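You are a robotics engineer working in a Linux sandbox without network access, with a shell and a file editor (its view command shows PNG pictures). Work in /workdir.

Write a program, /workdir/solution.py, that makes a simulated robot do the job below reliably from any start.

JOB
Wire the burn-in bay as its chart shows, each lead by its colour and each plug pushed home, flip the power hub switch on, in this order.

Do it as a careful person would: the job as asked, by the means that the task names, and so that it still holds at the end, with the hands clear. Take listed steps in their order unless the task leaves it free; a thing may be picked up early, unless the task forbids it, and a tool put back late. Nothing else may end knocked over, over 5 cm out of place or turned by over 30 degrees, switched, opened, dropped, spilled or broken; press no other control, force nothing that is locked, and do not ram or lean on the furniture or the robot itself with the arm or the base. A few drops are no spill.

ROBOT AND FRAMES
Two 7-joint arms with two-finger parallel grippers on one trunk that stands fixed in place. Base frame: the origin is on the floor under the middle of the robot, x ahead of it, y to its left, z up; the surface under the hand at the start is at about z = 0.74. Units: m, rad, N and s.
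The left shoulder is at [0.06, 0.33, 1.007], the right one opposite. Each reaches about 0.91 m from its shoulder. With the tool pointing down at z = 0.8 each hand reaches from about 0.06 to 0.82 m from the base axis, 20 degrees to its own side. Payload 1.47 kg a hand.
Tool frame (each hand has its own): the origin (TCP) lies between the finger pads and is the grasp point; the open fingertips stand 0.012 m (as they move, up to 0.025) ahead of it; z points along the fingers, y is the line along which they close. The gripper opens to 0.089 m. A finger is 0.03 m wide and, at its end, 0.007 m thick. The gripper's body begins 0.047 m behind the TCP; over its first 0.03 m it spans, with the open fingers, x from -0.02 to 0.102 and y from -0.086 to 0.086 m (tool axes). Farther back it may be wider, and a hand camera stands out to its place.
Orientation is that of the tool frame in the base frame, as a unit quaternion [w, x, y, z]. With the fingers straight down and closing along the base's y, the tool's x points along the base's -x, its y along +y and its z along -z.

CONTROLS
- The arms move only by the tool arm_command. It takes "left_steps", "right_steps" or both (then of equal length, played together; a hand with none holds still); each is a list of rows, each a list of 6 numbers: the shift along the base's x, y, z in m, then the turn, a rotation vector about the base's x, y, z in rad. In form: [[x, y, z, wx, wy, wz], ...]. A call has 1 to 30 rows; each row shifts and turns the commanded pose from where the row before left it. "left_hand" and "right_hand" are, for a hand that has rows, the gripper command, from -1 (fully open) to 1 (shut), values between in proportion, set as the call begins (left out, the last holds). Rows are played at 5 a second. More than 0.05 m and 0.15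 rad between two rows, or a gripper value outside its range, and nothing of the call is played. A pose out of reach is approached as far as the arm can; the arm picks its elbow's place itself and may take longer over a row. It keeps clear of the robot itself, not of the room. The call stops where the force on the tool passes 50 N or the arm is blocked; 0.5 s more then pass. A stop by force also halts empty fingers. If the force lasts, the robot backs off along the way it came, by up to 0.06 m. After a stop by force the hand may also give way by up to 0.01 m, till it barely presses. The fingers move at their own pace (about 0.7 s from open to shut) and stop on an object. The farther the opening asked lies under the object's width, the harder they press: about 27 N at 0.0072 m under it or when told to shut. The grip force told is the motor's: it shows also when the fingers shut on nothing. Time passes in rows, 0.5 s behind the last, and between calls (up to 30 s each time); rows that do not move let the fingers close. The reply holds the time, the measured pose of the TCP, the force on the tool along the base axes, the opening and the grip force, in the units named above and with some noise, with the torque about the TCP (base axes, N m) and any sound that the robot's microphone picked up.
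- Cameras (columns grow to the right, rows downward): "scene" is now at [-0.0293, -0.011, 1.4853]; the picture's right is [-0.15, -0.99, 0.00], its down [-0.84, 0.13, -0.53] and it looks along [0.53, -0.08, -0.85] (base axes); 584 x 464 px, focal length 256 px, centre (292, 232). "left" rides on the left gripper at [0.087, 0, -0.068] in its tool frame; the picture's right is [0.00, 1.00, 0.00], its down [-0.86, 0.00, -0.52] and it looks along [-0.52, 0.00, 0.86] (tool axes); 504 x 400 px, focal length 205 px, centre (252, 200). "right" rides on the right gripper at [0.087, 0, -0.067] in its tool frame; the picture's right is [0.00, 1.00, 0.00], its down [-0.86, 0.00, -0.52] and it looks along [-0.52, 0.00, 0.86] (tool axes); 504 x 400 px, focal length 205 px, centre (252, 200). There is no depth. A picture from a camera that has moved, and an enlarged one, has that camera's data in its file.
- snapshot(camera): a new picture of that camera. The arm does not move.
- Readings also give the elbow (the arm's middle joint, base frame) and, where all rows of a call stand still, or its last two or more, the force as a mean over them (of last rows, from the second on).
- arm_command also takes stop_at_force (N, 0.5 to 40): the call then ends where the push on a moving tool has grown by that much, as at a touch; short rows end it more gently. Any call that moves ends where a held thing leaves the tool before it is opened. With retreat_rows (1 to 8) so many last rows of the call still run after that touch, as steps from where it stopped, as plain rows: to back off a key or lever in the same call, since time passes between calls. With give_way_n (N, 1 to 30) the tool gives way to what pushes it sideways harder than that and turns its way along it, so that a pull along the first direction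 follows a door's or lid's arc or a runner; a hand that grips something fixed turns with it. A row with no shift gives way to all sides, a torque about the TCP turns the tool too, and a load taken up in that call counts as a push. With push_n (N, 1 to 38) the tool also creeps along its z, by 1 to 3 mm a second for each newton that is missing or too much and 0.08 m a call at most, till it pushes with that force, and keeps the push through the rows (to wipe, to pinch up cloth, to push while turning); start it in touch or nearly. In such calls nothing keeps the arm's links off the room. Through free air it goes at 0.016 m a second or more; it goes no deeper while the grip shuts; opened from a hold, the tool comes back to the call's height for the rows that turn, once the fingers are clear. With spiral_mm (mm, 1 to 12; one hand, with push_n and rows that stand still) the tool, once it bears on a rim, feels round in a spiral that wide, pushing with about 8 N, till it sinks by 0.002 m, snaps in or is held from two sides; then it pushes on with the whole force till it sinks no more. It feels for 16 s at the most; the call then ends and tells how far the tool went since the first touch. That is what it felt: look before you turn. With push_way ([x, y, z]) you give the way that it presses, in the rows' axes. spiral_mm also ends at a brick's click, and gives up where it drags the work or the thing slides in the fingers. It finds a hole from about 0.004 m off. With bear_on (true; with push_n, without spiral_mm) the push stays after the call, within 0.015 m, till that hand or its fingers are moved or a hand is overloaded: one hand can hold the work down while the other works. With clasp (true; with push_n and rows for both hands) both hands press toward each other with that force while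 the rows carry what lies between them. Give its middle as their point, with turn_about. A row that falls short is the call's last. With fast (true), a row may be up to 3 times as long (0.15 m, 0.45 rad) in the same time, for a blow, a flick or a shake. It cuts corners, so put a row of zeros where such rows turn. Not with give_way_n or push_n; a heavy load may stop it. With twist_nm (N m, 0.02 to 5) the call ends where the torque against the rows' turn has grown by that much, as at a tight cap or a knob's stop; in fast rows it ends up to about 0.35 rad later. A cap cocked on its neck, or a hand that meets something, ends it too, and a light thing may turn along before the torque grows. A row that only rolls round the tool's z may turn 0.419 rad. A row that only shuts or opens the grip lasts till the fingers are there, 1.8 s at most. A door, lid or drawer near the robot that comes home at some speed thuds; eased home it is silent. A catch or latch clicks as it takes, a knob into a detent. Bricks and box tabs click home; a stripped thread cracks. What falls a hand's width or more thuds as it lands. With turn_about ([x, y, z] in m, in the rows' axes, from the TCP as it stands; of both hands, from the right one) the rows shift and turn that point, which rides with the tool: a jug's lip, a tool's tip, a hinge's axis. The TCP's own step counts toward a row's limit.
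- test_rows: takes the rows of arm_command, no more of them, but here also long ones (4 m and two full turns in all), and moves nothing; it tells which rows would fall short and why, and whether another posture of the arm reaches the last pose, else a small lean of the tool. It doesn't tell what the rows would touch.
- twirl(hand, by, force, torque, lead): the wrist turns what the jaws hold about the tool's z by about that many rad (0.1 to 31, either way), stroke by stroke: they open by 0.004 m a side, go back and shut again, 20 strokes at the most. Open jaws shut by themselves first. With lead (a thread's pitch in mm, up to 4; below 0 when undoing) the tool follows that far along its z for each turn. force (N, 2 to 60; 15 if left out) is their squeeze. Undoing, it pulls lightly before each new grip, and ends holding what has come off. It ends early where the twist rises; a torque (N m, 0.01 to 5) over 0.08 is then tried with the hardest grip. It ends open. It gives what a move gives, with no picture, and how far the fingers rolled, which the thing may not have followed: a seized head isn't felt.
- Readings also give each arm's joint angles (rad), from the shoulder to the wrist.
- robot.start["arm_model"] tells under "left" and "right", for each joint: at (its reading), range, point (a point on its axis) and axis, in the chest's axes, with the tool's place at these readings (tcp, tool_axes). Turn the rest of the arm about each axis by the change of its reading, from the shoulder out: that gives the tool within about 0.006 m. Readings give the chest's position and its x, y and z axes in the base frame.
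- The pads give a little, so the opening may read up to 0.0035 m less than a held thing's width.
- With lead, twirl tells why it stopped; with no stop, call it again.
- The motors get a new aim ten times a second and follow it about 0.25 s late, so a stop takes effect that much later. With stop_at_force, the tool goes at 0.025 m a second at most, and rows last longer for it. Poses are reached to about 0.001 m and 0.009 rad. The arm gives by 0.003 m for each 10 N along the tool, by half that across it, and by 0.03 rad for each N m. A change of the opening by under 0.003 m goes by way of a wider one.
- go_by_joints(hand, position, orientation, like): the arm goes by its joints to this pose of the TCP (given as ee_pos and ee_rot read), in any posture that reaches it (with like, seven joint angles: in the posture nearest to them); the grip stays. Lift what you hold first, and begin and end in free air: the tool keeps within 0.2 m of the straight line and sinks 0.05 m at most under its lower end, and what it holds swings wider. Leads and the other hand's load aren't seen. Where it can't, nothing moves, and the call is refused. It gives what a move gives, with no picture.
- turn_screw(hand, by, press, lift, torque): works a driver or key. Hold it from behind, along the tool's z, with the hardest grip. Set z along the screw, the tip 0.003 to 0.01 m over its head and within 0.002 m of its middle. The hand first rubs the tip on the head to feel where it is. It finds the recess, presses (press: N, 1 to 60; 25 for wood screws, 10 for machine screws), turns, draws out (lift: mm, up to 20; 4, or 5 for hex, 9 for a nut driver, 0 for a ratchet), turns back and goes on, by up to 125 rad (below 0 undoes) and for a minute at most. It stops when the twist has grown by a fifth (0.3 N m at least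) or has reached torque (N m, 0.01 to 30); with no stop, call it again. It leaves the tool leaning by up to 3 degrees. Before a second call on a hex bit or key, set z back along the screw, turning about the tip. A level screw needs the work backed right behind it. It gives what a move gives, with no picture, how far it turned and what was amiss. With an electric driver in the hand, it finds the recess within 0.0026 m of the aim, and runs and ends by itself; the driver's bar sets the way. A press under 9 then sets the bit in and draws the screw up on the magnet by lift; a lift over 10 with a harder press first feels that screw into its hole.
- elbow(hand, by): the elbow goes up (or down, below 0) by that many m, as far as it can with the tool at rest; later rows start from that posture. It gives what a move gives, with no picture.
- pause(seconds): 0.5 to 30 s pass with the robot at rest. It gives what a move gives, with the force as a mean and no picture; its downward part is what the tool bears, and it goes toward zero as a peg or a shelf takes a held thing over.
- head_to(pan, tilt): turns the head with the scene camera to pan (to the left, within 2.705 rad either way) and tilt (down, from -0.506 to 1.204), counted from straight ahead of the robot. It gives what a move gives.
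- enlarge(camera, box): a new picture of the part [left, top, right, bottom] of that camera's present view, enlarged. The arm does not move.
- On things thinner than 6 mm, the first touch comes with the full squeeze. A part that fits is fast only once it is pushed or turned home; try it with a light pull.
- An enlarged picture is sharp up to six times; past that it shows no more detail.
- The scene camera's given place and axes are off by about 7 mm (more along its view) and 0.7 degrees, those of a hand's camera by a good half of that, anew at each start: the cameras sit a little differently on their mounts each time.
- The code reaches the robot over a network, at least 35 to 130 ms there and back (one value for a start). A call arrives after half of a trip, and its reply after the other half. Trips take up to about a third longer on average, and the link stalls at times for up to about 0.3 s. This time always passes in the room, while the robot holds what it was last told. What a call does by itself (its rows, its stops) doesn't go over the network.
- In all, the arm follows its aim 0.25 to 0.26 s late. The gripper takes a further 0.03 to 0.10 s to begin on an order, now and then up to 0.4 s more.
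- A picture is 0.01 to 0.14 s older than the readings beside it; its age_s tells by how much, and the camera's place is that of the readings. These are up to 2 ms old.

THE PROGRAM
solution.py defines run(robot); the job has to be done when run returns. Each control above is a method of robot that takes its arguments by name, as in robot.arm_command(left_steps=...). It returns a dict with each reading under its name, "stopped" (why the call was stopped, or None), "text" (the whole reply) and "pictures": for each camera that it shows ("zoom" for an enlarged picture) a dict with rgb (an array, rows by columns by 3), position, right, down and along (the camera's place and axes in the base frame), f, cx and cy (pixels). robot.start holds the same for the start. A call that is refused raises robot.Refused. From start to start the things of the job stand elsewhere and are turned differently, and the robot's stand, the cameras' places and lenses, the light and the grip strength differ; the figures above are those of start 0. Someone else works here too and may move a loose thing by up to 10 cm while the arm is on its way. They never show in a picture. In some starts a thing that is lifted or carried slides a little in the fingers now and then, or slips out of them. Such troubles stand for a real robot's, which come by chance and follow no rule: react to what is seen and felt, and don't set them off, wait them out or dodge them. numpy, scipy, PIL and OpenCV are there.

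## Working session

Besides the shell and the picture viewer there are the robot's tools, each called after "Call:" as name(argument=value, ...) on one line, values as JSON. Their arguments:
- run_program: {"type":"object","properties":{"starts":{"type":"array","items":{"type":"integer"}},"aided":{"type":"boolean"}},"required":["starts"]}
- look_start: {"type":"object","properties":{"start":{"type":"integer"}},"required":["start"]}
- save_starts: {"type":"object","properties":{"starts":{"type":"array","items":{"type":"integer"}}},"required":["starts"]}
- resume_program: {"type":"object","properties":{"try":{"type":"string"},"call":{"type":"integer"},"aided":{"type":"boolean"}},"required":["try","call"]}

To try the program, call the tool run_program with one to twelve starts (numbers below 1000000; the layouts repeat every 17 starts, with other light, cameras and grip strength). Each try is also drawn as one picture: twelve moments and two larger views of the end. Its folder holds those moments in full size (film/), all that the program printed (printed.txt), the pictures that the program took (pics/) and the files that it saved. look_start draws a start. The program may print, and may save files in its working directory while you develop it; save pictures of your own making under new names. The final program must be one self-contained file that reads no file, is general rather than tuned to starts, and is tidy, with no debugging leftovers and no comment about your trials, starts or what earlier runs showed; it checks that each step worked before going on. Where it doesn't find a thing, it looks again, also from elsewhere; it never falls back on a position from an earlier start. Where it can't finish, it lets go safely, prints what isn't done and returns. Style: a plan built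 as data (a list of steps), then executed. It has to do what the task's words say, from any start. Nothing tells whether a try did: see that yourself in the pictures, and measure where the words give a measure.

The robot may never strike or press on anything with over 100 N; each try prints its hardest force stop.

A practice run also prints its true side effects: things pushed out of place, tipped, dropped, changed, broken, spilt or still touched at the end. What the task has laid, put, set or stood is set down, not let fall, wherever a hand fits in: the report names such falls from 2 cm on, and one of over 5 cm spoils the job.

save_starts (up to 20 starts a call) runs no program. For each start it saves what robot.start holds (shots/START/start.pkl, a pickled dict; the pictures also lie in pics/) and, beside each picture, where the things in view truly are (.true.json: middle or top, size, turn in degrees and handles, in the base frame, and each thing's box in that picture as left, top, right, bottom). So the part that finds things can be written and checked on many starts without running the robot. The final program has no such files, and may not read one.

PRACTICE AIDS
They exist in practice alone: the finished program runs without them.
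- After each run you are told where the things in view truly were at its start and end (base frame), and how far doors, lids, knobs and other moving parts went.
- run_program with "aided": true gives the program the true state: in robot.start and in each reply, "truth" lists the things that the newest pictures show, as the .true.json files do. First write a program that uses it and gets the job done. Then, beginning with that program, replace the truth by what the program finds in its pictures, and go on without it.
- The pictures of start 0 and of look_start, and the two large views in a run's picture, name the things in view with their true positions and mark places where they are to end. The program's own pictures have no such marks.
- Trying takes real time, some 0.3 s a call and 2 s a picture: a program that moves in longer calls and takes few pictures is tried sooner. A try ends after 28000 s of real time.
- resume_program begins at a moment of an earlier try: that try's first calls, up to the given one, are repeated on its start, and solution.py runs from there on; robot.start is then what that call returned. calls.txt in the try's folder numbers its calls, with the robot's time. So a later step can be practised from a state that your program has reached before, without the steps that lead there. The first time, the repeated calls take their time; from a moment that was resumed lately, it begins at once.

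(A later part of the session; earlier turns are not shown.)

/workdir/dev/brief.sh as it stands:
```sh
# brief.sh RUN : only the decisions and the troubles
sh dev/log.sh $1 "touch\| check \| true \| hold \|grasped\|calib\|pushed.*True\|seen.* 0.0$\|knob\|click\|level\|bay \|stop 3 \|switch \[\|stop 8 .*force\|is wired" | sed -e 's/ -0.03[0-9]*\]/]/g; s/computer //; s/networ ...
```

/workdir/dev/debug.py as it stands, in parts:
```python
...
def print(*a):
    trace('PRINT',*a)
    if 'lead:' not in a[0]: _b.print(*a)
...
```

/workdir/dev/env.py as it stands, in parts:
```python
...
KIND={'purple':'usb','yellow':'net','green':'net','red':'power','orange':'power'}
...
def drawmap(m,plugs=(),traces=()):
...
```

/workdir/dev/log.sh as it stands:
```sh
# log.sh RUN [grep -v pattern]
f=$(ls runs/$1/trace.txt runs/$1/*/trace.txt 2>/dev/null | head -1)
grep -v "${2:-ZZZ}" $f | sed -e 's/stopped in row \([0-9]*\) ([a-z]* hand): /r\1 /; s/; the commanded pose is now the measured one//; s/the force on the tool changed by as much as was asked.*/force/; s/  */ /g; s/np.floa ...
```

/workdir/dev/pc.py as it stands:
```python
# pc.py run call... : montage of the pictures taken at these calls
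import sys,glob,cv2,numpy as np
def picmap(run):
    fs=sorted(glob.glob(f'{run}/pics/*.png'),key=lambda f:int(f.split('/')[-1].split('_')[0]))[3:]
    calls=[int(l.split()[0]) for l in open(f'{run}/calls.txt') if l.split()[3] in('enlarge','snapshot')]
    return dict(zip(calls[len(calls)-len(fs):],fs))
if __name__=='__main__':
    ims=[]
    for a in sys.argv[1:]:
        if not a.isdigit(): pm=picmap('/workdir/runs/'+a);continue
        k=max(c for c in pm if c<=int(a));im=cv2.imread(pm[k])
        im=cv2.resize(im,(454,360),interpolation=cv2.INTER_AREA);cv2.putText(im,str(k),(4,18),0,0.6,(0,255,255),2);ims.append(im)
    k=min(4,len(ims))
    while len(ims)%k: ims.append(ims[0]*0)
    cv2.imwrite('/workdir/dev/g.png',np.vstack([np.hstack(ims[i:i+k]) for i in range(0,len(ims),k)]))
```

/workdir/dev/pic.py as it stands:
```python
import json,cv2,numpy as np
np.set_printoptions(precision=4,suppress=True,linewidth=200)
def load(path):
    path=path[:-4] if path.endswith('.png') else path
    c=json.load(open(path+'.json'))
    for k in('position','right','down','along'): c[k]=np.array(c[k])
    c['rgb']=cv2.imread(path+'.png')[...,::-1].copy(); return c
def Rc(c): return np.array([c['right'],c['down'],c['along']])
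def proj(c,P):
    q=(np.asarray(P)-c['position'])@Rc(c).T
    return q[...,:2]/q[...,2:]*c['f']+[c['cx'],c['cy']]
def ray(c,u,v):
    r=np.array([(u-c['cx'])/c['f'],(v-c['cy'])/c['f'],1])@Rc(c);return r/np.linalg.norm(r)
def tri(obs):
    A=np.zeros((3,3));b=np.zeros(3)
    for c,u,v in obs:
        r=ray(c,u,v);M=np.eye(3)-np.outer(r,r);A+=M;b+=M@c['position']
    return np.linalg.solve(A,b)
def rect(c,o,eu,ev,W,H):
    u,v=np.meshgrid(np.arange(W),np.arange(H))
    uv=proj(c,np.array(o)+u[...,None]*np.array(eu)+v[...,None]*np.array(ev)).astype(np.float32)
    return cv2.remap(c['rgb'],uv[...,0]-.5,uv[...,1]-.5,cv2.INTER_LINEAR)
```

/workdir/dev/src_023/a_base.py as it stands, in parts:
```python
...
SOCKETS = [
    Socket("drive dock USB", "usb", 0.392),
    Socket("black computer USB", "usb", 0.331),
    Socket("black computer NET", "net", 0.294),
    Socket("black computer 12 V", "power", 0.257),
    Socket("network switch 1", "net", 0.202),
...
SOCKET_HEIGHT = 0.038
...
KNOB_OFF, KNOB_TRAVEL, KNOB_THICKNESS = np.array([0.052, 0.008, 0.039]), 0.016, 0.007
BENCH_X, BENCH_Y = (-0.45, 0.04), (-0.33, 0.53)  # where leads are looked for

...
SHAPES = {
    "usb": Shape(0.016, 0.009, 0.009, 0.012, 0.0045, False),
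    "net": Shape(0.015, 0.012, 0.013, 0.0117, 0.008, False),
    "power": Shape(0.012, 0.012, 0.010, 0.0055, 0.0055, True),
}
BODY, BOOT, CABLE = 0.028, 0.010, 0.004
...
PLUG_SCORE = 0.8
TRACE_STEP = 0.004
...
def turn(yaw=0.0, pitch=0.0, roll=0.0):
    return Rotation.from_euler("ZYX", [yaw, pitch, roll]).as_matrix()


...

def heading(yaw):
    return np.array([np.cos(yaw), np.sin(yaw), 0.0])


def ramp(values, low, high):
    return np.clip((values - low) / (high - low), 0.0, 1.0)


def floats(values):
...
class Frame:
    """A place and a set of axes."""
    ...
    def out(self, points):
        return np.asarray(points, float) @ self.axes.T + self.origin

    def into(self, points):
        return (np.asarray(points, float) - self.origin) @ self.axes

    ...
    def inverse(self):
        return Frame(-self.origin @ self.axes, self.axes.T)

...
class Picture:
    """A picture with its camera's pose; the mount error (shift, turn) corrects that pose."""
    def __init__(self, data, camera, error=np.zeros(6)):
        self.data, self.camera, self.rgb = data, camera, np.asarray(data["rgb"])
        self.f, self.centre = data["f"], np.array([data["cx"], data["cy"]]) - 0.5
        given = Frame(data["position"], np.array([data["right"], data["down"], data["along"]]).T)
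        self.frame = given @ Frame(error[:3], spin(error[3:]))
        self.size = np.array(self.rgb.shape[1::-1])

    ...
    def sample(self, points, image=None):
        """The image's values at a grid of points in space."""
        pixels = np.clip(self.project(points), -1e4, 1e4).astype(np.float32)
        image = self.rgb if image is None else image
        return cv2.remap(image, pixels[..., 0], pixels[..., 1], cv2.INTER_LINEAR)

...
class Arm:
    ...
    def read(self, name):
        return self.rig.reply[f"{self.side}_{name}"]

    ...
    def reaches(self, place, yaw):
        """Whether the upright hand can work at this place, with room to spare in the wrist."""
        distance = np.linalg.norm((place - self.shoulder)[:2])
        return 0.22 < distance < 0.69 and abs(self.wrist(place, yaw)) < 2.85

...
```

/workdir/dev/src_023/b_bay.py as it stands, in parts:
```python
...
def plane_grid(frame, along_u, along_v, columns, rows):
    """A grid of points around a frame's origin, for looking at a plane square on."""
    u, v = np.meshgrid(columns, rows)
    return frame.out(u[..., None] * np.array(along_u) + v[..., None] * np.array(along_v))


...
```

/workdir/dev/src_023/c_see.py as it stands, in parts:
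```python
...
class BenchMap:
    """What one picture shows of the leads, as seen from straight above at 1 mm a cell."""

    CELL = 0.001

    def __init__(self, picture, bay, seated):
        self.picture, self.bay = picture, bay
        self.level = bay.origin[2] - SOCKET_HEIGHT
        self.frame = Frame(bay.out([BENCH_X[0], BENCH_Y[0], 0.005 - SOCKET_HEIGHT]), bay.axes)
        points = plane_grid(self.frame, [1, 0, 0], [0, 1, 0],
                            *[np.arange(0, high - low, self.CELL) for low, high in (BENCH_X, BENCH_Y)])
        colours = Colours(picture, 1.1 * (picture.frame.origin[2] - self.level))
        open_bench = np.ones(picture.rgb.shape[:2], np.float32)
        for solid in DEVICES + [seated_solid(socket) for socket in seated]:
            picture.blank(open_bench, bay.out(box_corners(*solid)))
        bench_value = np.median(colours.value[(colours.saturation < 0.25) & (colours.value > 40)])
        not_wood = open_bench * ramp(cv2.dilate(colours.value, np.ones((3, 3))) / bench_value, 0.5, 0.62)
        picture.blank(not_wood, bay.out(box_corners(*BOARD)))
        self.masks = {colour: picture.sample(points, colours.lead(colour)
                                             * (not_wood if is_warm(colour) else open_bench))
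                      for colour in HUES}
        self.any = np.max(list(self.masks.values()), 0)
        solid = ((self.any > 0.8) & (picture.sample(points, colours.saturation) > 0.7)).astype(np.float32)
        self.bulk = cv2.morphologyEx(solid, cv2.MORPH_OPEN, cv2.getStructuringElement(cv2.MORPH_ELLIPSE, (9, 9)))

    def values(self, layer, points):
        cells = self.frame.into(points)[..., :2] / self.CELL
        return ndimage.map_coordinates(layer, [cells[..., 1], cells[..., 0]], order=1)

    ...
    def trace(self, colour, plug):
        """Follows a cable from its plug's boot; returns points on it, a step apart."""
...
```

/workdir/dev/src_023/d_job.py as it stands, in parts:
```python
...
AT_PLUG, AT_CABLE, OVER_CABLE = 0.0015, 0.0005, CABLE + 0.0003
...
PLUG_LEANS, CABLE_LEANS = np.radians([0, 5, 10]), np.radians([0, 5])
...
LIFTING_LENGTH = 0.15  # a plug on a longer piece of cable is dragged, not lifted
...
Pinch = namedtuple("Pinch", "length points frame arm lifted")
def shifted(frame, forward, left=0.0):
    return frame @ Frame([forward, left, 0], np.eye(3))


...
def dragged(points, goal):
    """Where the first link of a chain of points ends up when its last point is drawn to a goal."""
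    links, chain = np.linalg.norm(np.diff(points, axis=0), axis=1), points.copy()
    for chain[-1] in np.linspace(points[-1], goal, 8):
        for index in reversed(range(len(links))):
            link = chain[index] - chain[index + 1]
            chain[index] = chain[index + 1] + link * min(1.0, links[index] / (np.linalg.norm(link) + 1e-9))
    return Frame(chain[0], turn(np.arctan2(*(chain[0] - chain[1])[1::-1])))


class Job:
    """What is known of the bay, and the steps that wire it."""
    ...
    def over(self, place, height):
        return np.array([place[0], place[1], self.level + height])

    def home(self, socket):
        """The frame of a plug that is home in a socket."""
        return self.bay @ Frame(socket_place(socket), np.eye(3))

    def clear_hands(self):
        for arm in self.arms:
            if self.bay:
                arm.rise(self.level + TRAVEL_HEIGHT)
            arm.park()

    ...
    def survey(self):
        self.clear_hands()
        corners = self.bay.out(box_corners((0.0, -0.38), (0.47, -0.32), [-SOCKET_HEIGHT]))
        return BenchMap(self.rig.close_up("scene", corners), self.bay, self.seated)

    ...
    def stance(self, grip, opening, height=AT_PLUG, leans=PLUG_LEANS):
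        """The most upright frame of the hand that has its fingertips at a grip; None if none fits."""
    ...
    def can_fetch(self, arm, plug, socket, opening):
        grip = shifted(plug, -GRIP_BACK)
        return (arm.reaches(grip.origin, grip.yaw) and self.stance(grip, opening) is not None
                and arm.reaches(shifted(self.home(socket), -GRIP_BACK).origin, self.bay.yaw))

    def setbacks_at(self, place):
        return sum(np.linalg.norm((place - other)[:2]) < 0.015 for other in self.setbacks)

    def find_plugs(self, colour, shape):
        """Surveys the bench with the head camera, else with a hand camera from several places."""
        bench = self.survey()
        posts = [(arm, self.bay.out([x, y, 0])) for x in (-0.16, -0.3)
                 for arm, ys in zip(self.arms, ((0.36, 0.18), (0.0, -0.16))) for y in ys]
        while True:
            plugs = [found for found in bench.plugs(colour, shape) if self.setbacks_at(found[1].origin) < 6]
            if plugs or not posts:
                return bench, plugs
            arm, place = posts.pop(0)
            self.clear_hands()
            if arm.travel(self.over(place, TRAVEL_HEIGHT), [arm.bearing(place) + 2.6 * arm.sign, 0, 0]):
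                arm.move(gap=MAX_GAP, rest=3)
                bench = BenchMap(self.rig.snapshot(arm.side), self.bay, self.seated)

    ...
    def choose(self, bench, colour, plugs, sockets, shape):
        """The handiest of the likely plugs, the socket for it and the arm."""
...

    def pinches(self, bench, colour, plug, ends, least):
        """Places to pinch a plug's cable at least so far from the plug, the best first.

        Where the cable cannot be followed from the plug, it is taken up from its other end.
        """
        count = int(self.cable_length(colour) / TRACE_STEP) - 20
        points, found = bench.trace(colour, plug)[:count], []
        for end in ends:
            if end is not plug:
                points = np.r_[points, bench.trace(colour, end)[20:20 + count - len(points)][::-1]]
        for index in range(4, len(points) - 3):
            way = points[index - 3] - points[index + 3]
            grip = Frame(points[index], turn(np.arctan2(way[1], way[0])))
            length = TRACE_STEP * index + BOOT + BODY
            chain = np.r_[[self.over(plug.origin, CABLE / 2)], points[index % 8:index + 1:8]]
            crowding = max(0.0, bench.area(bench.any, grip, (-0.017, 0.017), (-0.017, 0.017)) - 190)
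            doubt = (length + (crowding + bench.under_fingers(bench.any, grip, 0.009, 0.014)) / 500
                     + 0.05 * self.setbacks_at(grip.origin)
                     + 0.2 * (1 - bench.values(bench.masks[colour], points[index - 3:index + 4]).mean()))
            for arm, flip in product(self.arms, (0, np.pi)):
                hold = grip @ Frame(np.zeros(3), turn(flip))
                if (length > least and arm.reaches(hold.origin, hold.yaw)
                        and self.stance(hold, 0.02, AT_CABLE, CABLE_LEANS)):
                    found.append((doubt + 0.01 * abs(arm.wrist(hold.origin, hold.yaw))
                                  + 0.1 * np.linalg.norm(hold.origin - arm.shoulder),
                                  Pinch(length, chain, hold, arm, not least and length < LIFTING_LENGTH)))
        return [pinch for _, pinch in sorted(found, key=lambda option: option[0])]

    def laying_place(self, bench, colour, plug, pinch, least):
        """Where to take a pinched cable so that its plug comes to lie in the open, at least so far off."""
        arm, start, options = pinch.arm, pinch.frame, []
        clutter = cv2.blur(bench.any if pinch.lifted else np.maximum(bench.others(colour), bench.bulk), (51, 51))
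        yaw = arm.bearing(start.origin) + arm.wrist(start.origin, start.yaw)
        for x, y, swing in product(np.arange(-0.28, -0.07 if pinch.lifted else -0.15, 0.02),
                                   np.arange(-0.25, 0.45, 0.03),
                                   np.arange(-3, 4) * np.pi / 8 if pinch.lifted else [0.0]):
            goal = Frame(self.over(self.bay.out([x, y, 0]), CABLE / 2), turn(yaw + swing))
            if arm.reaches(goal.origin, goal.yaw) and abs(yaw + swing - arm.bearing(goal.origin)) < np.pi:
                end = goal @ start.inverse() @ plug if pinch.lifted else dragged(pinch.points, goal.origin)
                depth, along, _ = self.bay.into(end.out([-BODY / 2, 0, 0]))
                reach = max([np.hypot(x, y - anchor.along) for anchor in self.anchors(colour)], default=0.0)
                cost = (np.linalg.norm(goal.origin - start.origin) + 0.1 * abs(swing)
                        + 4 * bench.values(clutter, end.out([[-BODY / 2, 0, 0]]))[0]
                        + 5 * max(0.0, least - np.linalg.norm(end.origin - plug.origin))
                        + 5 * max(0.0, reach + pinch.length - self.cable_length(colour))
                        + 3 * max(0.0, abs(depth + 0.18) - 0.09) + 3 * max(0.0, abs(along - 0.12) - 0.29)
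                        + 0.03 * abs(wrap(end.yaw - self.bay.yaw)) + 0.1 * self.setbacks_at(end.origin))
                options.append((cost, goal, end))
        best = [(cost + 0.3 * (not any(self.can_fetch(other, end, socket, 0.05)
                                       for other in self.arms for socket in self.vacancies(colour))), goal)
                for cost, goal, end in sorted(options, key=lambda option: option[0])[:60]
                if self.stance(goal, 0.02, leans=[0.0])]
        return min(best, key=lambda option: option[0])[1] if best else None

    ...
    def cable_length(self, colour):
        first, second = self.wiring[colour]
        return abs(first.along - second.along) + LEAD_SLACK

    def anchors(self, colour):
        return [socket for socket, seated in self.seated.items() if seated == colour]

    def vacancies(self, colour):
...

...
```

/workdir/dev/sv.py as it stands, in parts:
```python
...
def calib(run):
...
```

View /workdir/runs/025_start45/film.png

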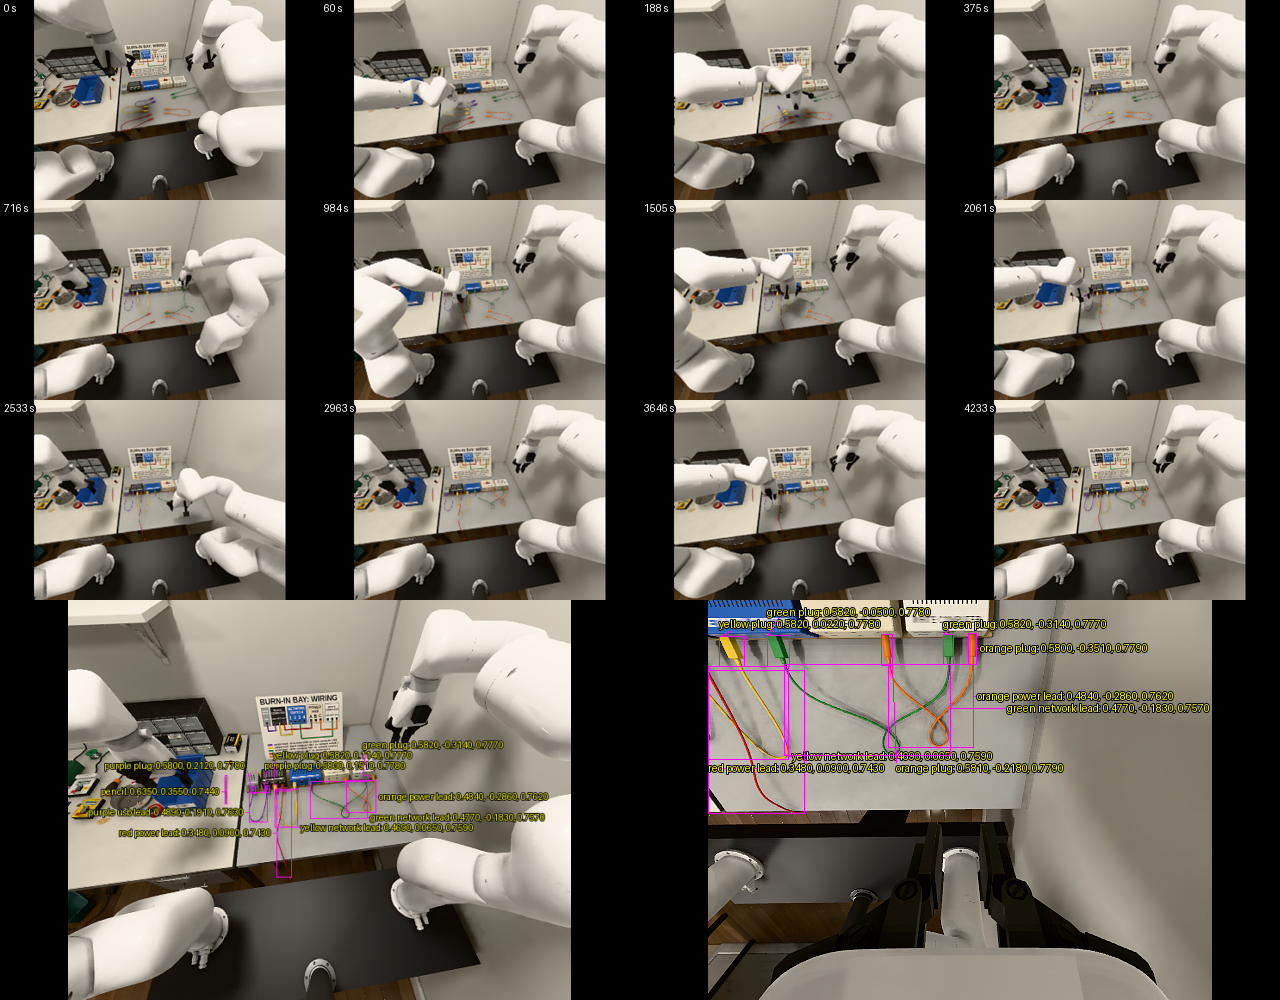

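```bash
cd /workdir && python dev/pc.py 025_start35 440 464 477 025_start45 397 423 439 486 509 && sed -n 140,147p runs/025_start35/trace.txt | cut -c1-200; sed -n 448,472p runs/025_start35/calls.txt | cut -c1-100; sh dev/brief.sh 025_start45 | sed -n '/^397/,/^509/p' | cut -c1-140
```

```text
[424 1111s] stop 16 stopped in row 9 (right hand): the force on the tool changed by as much as was asked; the 
[424 1111s] home [-21.552   0.938  20.03 ] [ 0.2  0.1 -0.1] 0.0116 [-0.9, -0.9, -0.4]
[430 1119s] orange 3 [-0.198  0.083 -0.032] 99.7567 white computer 12 V right 0
[433 1123s]   true orange plug [ 0.394 -0.096  0.746] 102 90 in hand [  19.747    2.173 -115.978]
[433 1124s] seen [ 0.393 -0.097  0.746] 102.2044 [0.018 0.029 0.   ] 0.0
[437 1132s] grasped 0.0121 [ 19.587   0.    -23.191]
[443 1166s]   true orange plug [ 0.505 -0.353  0.779] 0 90 in hand [ 20.508   0.082 -23.082]
[443 1167s] hold [ 0.139 -0.803 -0.513] [-0.461  1.32  -0.   ] 0.9984
448 980.8 s arm_command
449 982.8 s arm_command
450 985.2 s arm_command
451 991.4 s arm_command
452 992.2 s arm_command
453 994.0 s arm_command
454 995.4 s arm_command
455 996.9 s arm_command
456 998.7 s arm_command
457 1000.0 s arm_command
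458 1001.6 s arm_command
459 1003.3 s arm_command
460 1004.5 s arm_command
461 1006.1 s arm_command
462 1007.7 s arm_command
463 1010.2 s go_by_joints
464 1010.3 s enlarge
465 1013.1 s go_by_joints
466 1014.9 s arm_command
467 1018.7 s arm_command
468 1019.9 s arm_command
469 1020.8 s arm_command
470 1022.1 s arm_command
471 1023.6 s arm_command
472 1024.8 s arm_command
397 red 4 [-0.216 0.194] -69.9 black 12 V left 0
417 stop 16 r8 force
417 home [-21.502 0.291 19.877] [0.3 -0.3 0.1] 0.0118 [-0.7, 0.0, -0.1]
423 DRAW red black 12 V
428 TEXT heard: pop
432 stop 4 r11 force
439 red 2 [-0.39 0.129] -159.9 black 12 V left 0
453 red 2 [-0.258 -0.015] -104.9 black 12 V left 0
473 stop 16 r7 force
473 home [-21.002 0.191 20.277] [0.1 0. -0.1] 0.0116 [-0.6, -0.1, -0.3]
486 red 1 [-0.021 0.524] -174.9 hub A right 0
486 tow 0.07 True [-0.279 0.251] 13.4 left [-0.28 0.08] 58.4054
493 pinch 0.0023 [0.316 0.065 0.766] 0.0 -92.0188
494 stop 5.0 r7 force
509 red 1 [-0.022 0.524] -174.9 hub A right 1
```

View /workdir/dev/g.png

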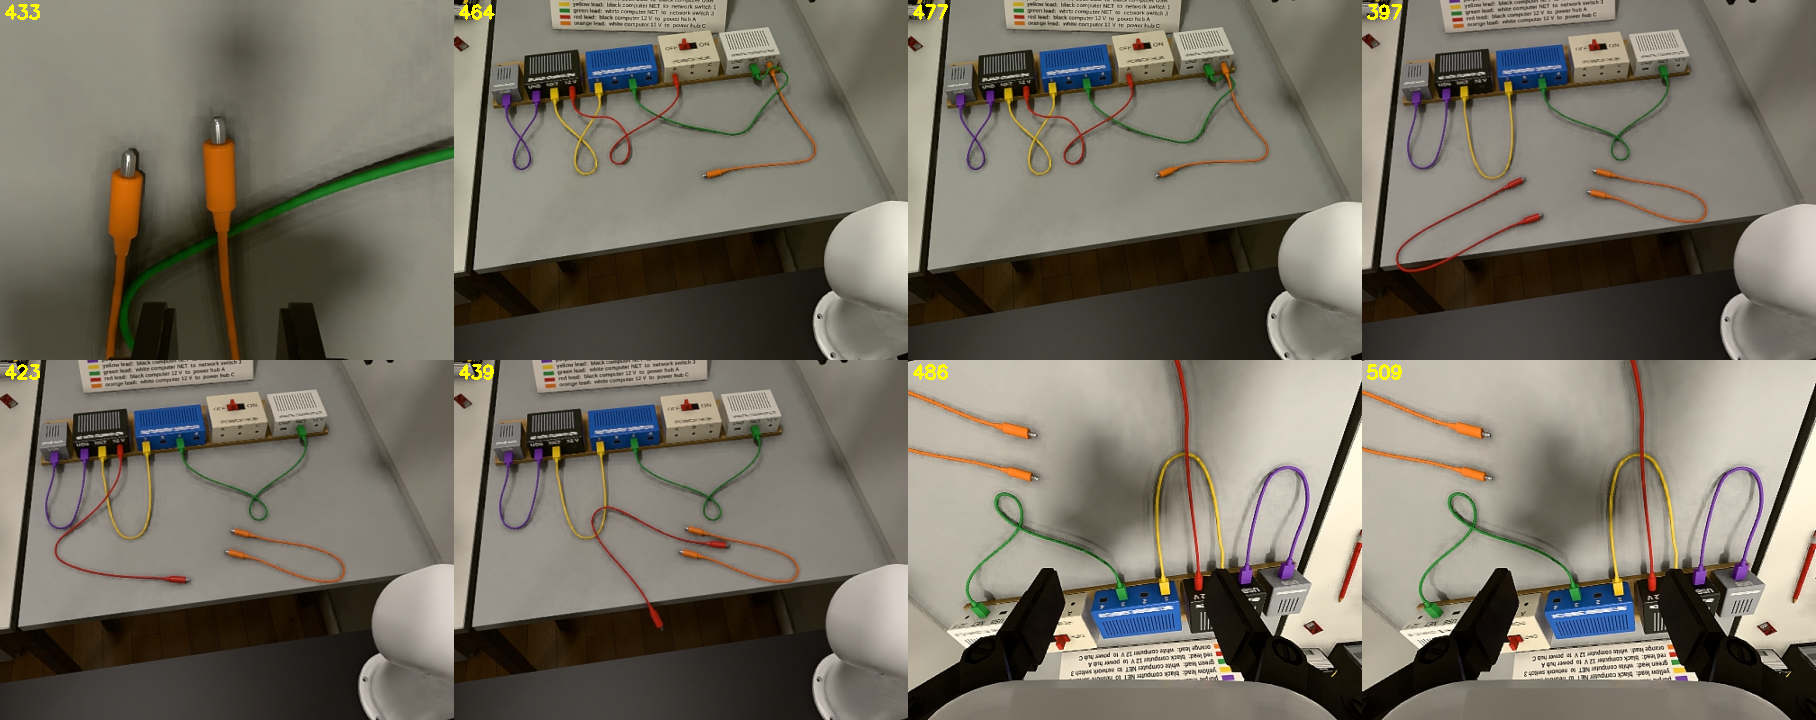

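```bash
cd /workdir
cat dev/env.py dev/sv2.py
```

```text
import sys,glob,time,json,pickle;sys.path.insert(0,'/workdir/dev')
from pic import load
exec(''.join(open(f).read() for f in sorted(glob.glob('/workdir/dev/src/*.py'))))
np.set_printoptions(precision=4,suppress=True,linewidth=200)
KIND={'purple':'usb','yellow':'net','green':'net','red':'power','orange':'power'}
COL={'purple':(160,60,255),'yellow':(255,230,0),'green':(0,220,60),'red':(255,0,0),'orange':(255,140,0)}
def drawmap(m,plugs=(),traces=()):
    im=np.zeros(m.any.shape+(3,),np.float32)+40
    for c in HUES: im+=m.masks[c][...,None]*np.array(COL[c])*0.8
    im=np.clip(im,0,255).astype(np.uint8)
    px=lambda p:tuple(int(round(v)) for v in m.frame.into(p)[:2]/m.CELL)
    for f in plugs: cv2.arrowedLine(im,px(f.out([-BODY,0,0])),px(f.out([0.015,0,0])),(255,255,255),1,tipLength=0.2)
    for t in traces:
        for p in t[::2]: cv2.circle(im,px(p),1,(0,255,255),-1)
    return np.ascontiguousarray(im.transpose(1,0,2)[::-1,::-1])
def drawfit(pic,fr,shape):
    im=(255*(pic.rgb/255)**0.7).astype(np.uint8)
    for part in plug_parts(shape):
        cv2.polylines(im,[cv2.convexHull(np.round(pic.project(fr.out(part))*16).astype(np.int32))],True,(0,255,255),1,cv2.LINE_AA,4)
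    return im
def logtext(run):
    fs=glob.glob(f'/workdir/runs/{run}/trace.txt')+glob.glob(f'/workdir/runs/{run}/*/trace.txt')+[f'/workdir/runs/{run}/printed.txt']
    return open(fs[0]).read()
# sv2.py run call call ... run call ... : rectified views (several runs)
import sys
a=sys.argv[1:];sys.argv=sys.argv[:1]
src=open('/workdir/dev/sv.py').read().split("if __name__")[0];exec(src)
ims=[];S=0.0018
for t in a:
    if not t.isdigit(): run=t;bay,err=calib(run);pm=picmap('/workdir/runs/'+run);continue
    k=max(q for q in pm if q<=int(t));p=Picture(load(pm[k][:-4]),'scene',err['scene'])
    pts=plane_grid(Frame(bay.out([0,0,-0.034]),bay.axes),[0,-1,0],[-1,0,0],np.arange(-0.45,0.28,S),np.arange(-0.04,0.44,S))
    im=(255*(p.sample(pts)/255)**0.8).astype(np.uint8)[...,::-1].copy();cv2.putText(im,run.split('start')[1]+':'+str(k),(4,im.shape[0]-8),0,0.6,(0,255,255),2);ims.append(im)
k=min(4,len(ims))
while len(ims)%k: ims.append(ims[0]*0)
cv2.imwrite('/workdir/dev/g.png',np.vstack([np.hstack(ims[i:i+k]) for i in range(0,len(ims),k)]))
```

```bash
cd /workdir && cat > dev/t_edge.py <<'EOF'
import sys
a=sys.argv[1:];sys.argv=sys.argv[:1]
exec(open('/workdir/dev/sv.py').read().split("if __name__")[0])
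ims=[];S=0.002
for run in a:
    bay,err=calib(run);pm=picmap('/workdir/runs/'+run)
    for k in sorted(pm,reverse=True):
        d=load(pm[k][:-4])
        if d['position'][2]>1.4 and d['f']<900 and 'zoom' in pm[k]: break
    p=Picture(d,'scene',err['scene'])
    ys=np.arange(-0.58,0.36,S);xs=np.arange(-0.06,0.48,S)
    pts=plane_grid(Frame(bay.out([0,0,-0.038]),bay.axes),[0,-1,0],[-1,0,0],ys,xs)
    im=p.sample(pts)[...,::-1].copy()
    g=im.astype(float).mean(2)
    col=g[:,200:330].mean(1);r=np.argmin(np.diff(col)[150:])+150
    row=g[70:170].mean(0);c=np.argmin(row[20:90])+20
    print(run,'bay',bay.origin,'near edge x',-xs[r],'left gap y',-ys[c])
    cv2.putText(im,run,(4,im.shape[0]-8),0,0.6,(0,255,255),2);ims.append(im)
cv2.imwrite('/workdir/dev/g.png',np.vstack([np.hstack(ims[i:i+3]) for i in range(0,6,3)]))
EOF
python dev/t_edge.py 023_start34 023_start36 023_start39 023_start42 023_start43 023_start50 023_start44 023_start38 023_start41 023_start49 023_start40 023_start48 025_start35 025_start37 025_start45 025_start46
```

```text
023_start34 bay [ 0.545  -0.1801  0.7781] near edge x -0.34400000000000036 left gap y 0.5399999999999999
023_start36 bay [ 0.544  -0.2304  0.7784] near edge x -0.34400000000000036 left gap y 0.5399999999999999
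023_start39 bay [ 0.5945 -0.2306  0.778 ] near edge x -0.34400000000000036 left gap y 0.5399999999999999
023_start42 bay [ 0.6444 -0.1802  0.7775] near edge x -0.34400000000000036 left gap y 0.5399999999999999
023_start43 bay [ 0.6443 -0.2304  0.7778] near edge x -0.34400000000000036 left gap y 0.5399999999999999
023_start50 bay [ 0.5947 -0.2301  0.7782] near edge x -0.34400000000000036 left gap y 0.5399999999999999
023_start44 bay [ 0.5443 -0.1802  0.7783] near edge x -0.34400000000000036 left gap y 0.5399999999999999
023_start38 bay [ 0.5444 -0.1805  0.778 ] near edge x -0.34400000000000036 left gap y 0.5399999999999999
023_start41 bay [ 0.5448 -0.1804  0.7781] near edge x -0.34400000000000036 left gap y 0.5399999999999999
023_start49 bay [ 0.5441 -0.1805  0.778 ] near edge x -0.34400000000000036 left gap y 0.5399999999999999
023_start40 bay [ 0.5439 -0.2299  0.7781] near edge x -0.34600000000000036 left gap y 0.44799999999999984
023_start48 bay [ 0.5449 -0.1797  0.7781] near edge x -0.34400000000000036 left gap y 0.5399999999999999
025_start35 bay [ 0.594  -0.1809  0.7782] near edge x -0.34400000000000036 left gap y 0.5399999999999999
025_start37 bay [ 0.5441 -0.1804  0.7781] near edge x -0.34400000000000036 left gap y 0.5399999999999999
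025_start45 bay [ 0.5942 -0.1803  0.7782] near edge x -0.34400000000000036 left gap y 0.5399999999999999
025_start46 bay [ 0.5942 -0.1805  0.7783] near edge x -0.34400000000000036 left gap y 0.5399999999999999
```

View /workdir/dev/g.png

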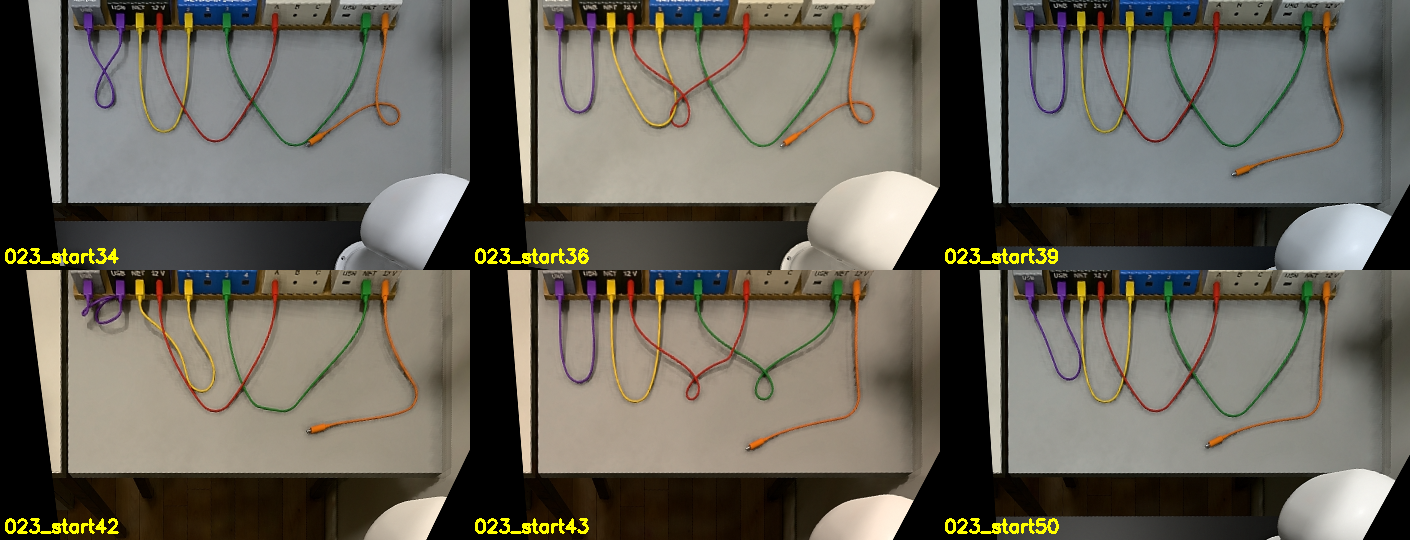

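```bash
cd /workdir && python - <<'EOF'
import re
def sub(f, old, new):
    s = open(f).read()
    assert s.count(old) == 1, (f, old, s.count(old))
    open(f, 'w').write(s.replace(old, new))
A, C, D = 'dev/src/a_base.py', 'dev/src/c_see.py', 'dev/src/d_job.py'
sub(A, "BENCH_X, BENCH_Y = (-0.45, 0.04), (-0.33, 0.53)  # where leads are looked for",
       "BENCH_X, BENCH_Y = (-0.345, 0.02), (-0.30, 0.445)  # the part of the bench before the devices")
sub(A, '''def heading(yaw):
    return np.array([np.cos(yaw), np.sin(yaw), 0.0])
''', '''def heading(yaw):
    return np.array([np.cos(yaw), np.sin(yaw), 0.0])


def facing(place, way):
    """A level frame at a place, with its x along some way."""
    return Frame(place, turn(np.arctan2(way[1], way[0])))
''')
sub(C, "    CELL = 0.001\n", "    CELL, MARGIN = 0.001, 0.02\n")
sub(C, '''        self.frame = Frame(bay.out([BENCH_X[0], BENCH_Y[0], 0.005 - SOCKET_HEIGHT]), bay.axes)
        points = plane_grid(self.frame, [1, 0, 0], [0, 1, 0],
                            *[np.arange(0, high - low, self.CELL) for low, high in (BENCH_X, BENCH_Y)])
''', '''        corner = [BENCH_X[0] - self.MARGIN, BENCH_Y[0] - self.MARGIN, 0.005 - SOCKET_HEIGHT]
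        self.frame = Frame(bay.out(corner), bay.axes)
        steps = [np.arange(0, high - low + 2 * self.MARGIN, self.CELL) for low, high in (BENCH_X, BENCH_Y)]
        points = plane_grid(self.frame, [1, 0, 0], [0, 1, 0], *steps)
''')
sub(D, "    return Frame(chain[0], turn(np.arctan2(*(chain[0] - chain[1])[1::-1])))\n",
       "    return facing(chain[0], chain[0] - chain[1])\n")
sub(D, '''    def clear_hands(self):
''', '''    def on_bench(self, place):
        x, y, _ = self.bay.into(place)
        return x > BENCH_X[0] and BENCH_Y[0] < y < BENCH_Y[1]

    def clear_hands(self):
''')
sub(D, '''        return (arm.reaches(grip.origin, grip.yaw) and self.stance(grip, opening) is not None
                and arm.reaches(''', '''        return (self.on_bench(grip.origin) and arm.reaches(grip.origin, grip.yaw)
                and self.stance(grip, opening) is not None
                and arm.reaches(''')
sub(D, '''    def find_plugs(self, colour, shape):
''', '''    def overhanging(self, bench, colour):
        """For a cable that runs from its socket off the bench: its plug, as if it lay straight on."""
        for socket in self.anchors(colour):
            points = bench.trace(colour, self.home(socket))
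            if len(points) > 10 and not self.on_bench(points[-1] + 0.5 * (points[-1] - points[-6])):
                hidden = self.cable_length(colour) - TRACE_STEP * len(points) + BOOT + BODY
                yield PLUG_SCORE + 0.1, shifted(facing(points[-1], points[-1] - points[-6]), max(hidden, 0.05))

    def find_plugs(self, colour, shape):
''')
sub(D, '''            plugs = [found for found in bench.plugs(colour, shape) if self.setbacks_at(found[1].origin) < 6]
''', '''            plugs = sorted([*bench.plugs(colour, shape), *self.overhanging(bench, colour)], key=lambda found: -found[0])
            plugs = [found for found in plugs if self.setbacks_at(found[1].origin) < 6]
''')
sub(D, '''    def pinches(self, bench, colour, plug, ends, least):
        """Places to pinch a plug's cable at least so far from the plug, the best first.

        Where the cable cannot be followed from the plug, it is taken up from its other end.
        """
        count = int(self.cable_length(colour) / TRACE_STEP) - 20
        points, found = bench.trace(colour, plug)[:count], []
        for end in ends:
            if end is not plug:
                points = np.r_[points, bench.trace(colour, end)[20:20 + count - len(points)][::-1]]
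        for index in range(4, len(points) - 3):
            way = points[index - 3] - points[index + 3]
            grip = Frame(points[index], turn(np.arctan2(way[1], way[0])))
            length''', '''    def course(self, bench, colour, plug, ends):
        """Points along a plug's cable; where that is lost, it is taken up from its other end."""
        count = int(self.cable_length(colour) / TRACE_STEP) - 20
        points = np.r_[[self.over(plug.out([-BODY - BOOT, 0, 0]), CABLE / 2)], bench.trace(colour, plug)[:count]]
        for end in ends:
            rest = bench.trace(colour, end)[20:21 + count - len(points)][::-1] if end is not plug else []
            if len(rest):
                points = np.r_[points, np.linspace(points[-1], rest[0], count + 1 - len(points) - len(rest)), rest]
        return points[1:]

    def pinches(self, bench, colour, plug, ends, least):
        """Places to pinch a plug's cable at least so far from the plug, the best first."""
        points, found = self.course(bench, colour, plug, ends), []
        for index in range(4, len(points) - 3):
            grip, piece = facing(points[index], points[index - 3] - points[index + 3]), points[index - 3:index + 4]
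            length''')
sub(D, '''                     + 0.2 * (1 - bench.values(bench.masks[colour], points[index - 3:index + 4]).mean()))
''', '''                     + 0.2 * (1 - bench.values(bench.masks[colour], piece).mean()))
            if length < least or bench.values(bench.any, piece).mean() < 0.3 or not all(map(self.on_bench, piece)):
                continue
            lifted = not least and length < LIFTING_LENGTH and self.on_bench(plug.out([-BODY, 0, 0]))
''')
sub(D, '''                if (length > least and arm.reaches(hold.origin, hold.yaw)
                        and self.stance(hold, 0.02, AT_CABLE, CABLE_LEANS)):
''', '''                if arm.reaches(hold.origin, hold.yaw) and self.stance(hold, 0.02, AT_CABLE, CABLE_LEANS):
''')
sub(D, "Pinch(length, chain, hold, arm, not least and length < LIFTING_LENGTH)))", "Pinch(length, chain, hold, arm, lifted)))")
sub(D, "np.arange(-0.25, 0.45, 0.03),", "np.arange(-0.25, 0.42, 0.03),")
EOF
sh dev/build.sh; cat dev/t_plan.py dev/sv.py
```

```text
# offline: plan a tow on a survey.  t_plan.py run,call,colour,wired,least ...
exec(open('/workdir/dev/env.py').read())
from pc import picmap
from sv import calib
trace=lambda *a:print(*a)
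class R:
    start=pickle.load(open('/workdir/shots/0/start.pkl','rb'))
W={'purple':(0,1),'yellow':(2,4),'green':(6,12),'red':(3,8),'orange':(10,13)}
ims=[]
for spec in sys.argv[1:]:
    run,c,col,wired,least=spec.split(',');job=Job(R());job.bay,err=calib(run);pm=picmap('/workdir/runs/'+run)
    job.wiring={k:[SOCKETS[i] for i in v] for k,v in W.items()}
    job.seated={s:k for k in W if k[0] in wired for s in job.wiring[k]}
    for ch in wired:
        if ch.isdigit(): job.seated[job.wiring[col][int(ch)]]=col
    k=max(q for q in pm if q<=int(c));b=BenchMap(Picture(load(pm[k][:-4]),'scene',err['scene']),job.bay,job.seated)
    socks=[s for s in job.wiring[col] if s not in job.seated];sh=SHAPES[KIND[col]];ps=b.plugs(col,sh)
    plug,sock,arm=job.choose(b,col,ps,socks,sh)
    print([(job.bay.into(q.origin)[:2],b.crossing(set(job.seated.values())-{col},col,sh,q,0.12),job.can_fetch(arm,q,sock,sh.width+0.006)) for _,q in ps[:2]])
    print(spec,job.bay.into(plug.origin),sock.name,arm.side,'barriers',job.barriers(col,sock),b.crossing(job.barriers(col,sock),col,sh,plug,0.07));t0=time.time()
    for pinch in job.pinches(b,col,plug,float(least))[:8]:
        goal=job.laying_place(b,col,plug,socks,pinch,max(float(least),0.04))
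        if goal: break
    print(pinch.length,pinch.arm.side,time.time()-t0);T=goal@pinch.frame.inverse()
    end=T@plug if pinch.lifted else dragged(pinch.points,goal.origin)
    ims.append(drawmap(b,[pinch.frame@Frame([0.014,0,0],np.eye(3)),goal@Frame([0.014,0,0],np.eye(3)),end],[b.trace(col,plug)])[:440,:,::-1])
while len(ims)%2: ims.append(ims[0]*0)
cv2.imwrite('/workdir/dev/g.png',np.vstack([np.hstack(ims[i:i+2]) for i in range(0,len(ims),2)]))
# sv.py run [lo hi]: top-down rectified montage of scene surveys (call numbers lo..hi)
import sys,re
exec(open('/workdir/dev/env.py').read())
from pc import picmap
def calib(run):
    err={};bay=None
    for l in logtext(run).splitlines():
        m=re.match(r'.* sight (\w+) .*\[(.*)\] \[(.*)\]',l)
        if m: err[m[1]]=np.array(m[3].split(),float)/1000;bay=Frame(np.array(m[2].split(),float)/1000,np.eye(3))
        m=re.match(r'.* calib (\w+) \[(.*)\]',l)
        if m: err[m[1]]=np.array(m[2].split(),float)/1000
        m=re.match(r'.* bay \[(.*)\]',l)
        if m: v=np.array(m[1].split(),float)/1000;bay=Frame(v[:3],turn(v[3]))
    return bay,err
if __name__=='__main__':
    run=sys.argv[1];bay,err=calib(run);pm=picmap('/workdir/runs/'+run)
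    log=logtext(run)
    calls=[int(m) for m in re.findall(r'\[(\d+) \d+s\] (?:purple|yellow|green|red|orange) ',log)]
    if len(sys.argv)==4 and int(sys.argv[3])-int(sys.argv[2])>0 and 'x' not in sys.argv: calls=[c for c in calls if int(sys.argv[2])<=c<=int(sys.argv[3])]
    elif len(sys.argv)>2: calls=[int(a) for a in sys.argv[2:] if a.isdigit()]
    ims=[];S=0.00135
    for c in calls[:16]:
        k=max(q for q in pm if q<=c);p=Picture(load(pm[k][:-4]),'scene',err['scene'])
        pts=plane_grid(Frame(bay.out([0,0,-0.034]),bay.axes),[0,-1,0],[-1,0,0],np.arange(-0.45,0.28,S),np.arange(-0.04,0.37,S))
        im=(255*(p.sample(pts)/255)**0.8).astype(np.uint8)[...,::-1].copy();cv2.putText(im,str(k),(4,im.shape[0]-8),0,0.6,(0,255,255),2);ims.append(im)
    k=min(3,len(ims))
    while len(ims)%k: ims.append(ims[0]*0)
    cv2.imwrite('/workdir/dev/g.png',np.vstack([np.hstack(ims[i:i+k]) for i in range(0,len(ims),k)]))
```

```bash
cd /workdir && cat > dev/t_plan.py <<'EOF'
# offline: plan a tow on a survey.  t_plan.py run,call,colour,wired,least ...   (wired: initials of wired leads, digit = this lead's seated end)
exec(open('/workdir/dev/env.py').read())
from pc import picmap
from sv import calib
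trace=lambda *a:print(*a)
class R:
    start=pickle.load(open('/workdir/shots/0/start.pkl','rb'))
W={'purple':(0,1),'yellow':(2,4),'green':(6,12),'red':(3,8),'orange':(10,13)}
ims=[]
for spec in sys.argv[1:]:
    run,c,col,wired,least=spec.split(',');job=Job(R());job.bay,err=calib(run);pm=picmap('/workdir/runs/'+run)
    job.wiring={k:[SOCKETS[i] for i in v] for k,v in W.items()}
    job.seated={s:k for k in W if k[0] in wired for s in job.wiring[k]}
    for ch in wired:
        if ch.isdigit(): job.seated[job.wiring[col][int(ch)]]=col
    k=max(q for q in pm if q<=int(c));b=BenchMap(Picture(load(pm[k][:-4]),'scene',err['scene']),job.bay,job.seated)
    socks=job.vacancies(col);sh=SHAPES[KIND[col]];job.survey=lambda:b;_,ps=job.find_plugs(col,sh)
    print(spec,[(round(float(s),2),job.bay.into(q.origin)[:2]) for s,q in ps])
    plug,sock,arm=job.choose(b,col,ps,socks,sh);t0=time.time()
    ends=[p for _,p in ps[:len(socks)]]+[job.home(s) for s in job.anchors(col)]
    for pinch in job.pinches(b,col,plug,ends,float(least))[:8]:
        goal=job.laying_place(b,col,plug,pinch,max(float(least),0.04))
        if goal: break
    else:
        print('  no hold');ims.append(drawmap(b,[plug],[job.course(b,col,plug,ends)])[...,::-1]);continue
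    print('  ',job.bay.into(plug.origin),sock.name,arm.side,'tow',round(pinch.length,3),pinch.lifted,job.bay.into(pinch.frame.origin),pinch.arm.side,job.bay.into(goal.origin),round(time.time()-t0,1));T=goal@pinch.frame.inverse()
    end=T@plug if pinch.lifted else dragged(pinch.points,goal.origin)
    ims.append(drawmap(b,[pinch.frame@Frame([0.014,0,0],np.eye(3)),goal@Frame([0.014,0,0],np.eye(3)),end],[job.course(b,col,plug,ends)])[...,::-1])
while len(ims)%2: ims.append(ims[0]*0)
cv2.imwrite('/workdir/dev/g.png',np.vstack([np.hstack(ims[i:i+2]) for i in range(0,len(ims),2)]))
EOF
python dev/t_plan.py 025_start45,479,red,pyg0,0 025_start45,439,red,pyg,0 023_start49,49,purple,,0 023_start42,153,green,py,0 023_start38,49,purple,,0 023_start49,186,green,py,0
```

```text
025_start45,479,red,pyg0,0 [(0.9, array([-0.4853,  0.1755]))]
   [-0.4853  0.1755 -0.036 ] power hub A right tow 0.162 False [-0.3319  0.2302 -0.036 ] left [-0.16   0.41  -0.036] 0.2
025_start45,439,red,pyg,0 [(1.24, array([-0.2566, -0.0135])), (0.92, array([-0.3662,  0.1382]))]
   [-0.2566 -0.0135 -0.032 ] black computer 12 V left tow 0.07 True [-0.2366  0.0576 -0.036 ] right [-0.2   -0.01  -0.036] 0.4
023_start49,49,purple,,0 [(1.23, array([-0.079 ,  0.2709])), (1.22, array([-0.048 ,  0.2495])), (0.84, array([-0.0132,  0.2951])), (0.81, array([-0.0082,  0.4189]))]
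   [-0.079   0.2709 -0.0335] drive dock USB left tow 0.054 True [-0.0519  0.3218 -0.036 ] left [-0.16   0.32  -0.036] 0.3
023_start42,153,green,py,0 [(1.22, array([-0.0748,  0.0212])), (1.2, array([-0.0378,  0.0372])), (0.83, array([-0.016, -0.009]))]
   [-0.0748  0.0212 -0.032 ] white computer NET right tow 0.054 True [-0.0572 -0.0344 -0.036 ] right [-0.1   -0.04  -0.036] 0.3
023_start38,49,purple,,0 [(1.23, array([-0.0789,  0.2333])), (1.22, array([-0.0429,  0.2153])), (0.82, array([-0.0104,  0.3818]))]
   [-0.0789  0.2333 -0.0335] drive dock USB left tow 0.054 True [-0.0575  0.2868 -0.036 ] left [-0.08   0.23  -0.036] 0.2
023_start49,186,green,py,0 [(1.24, array([-0.057 , -0.0559])), (1.23, array([-0.024 , -0.0329])), (0.89, array([-0.053 , -0.2981]))]
   [-0.057  -0.0559 -0.032 ] white computer NET right tow 0.098 True [-0.0425 -0.15   -0.036 ] right [-0.1   -0.16  -0.036] 0.4
```

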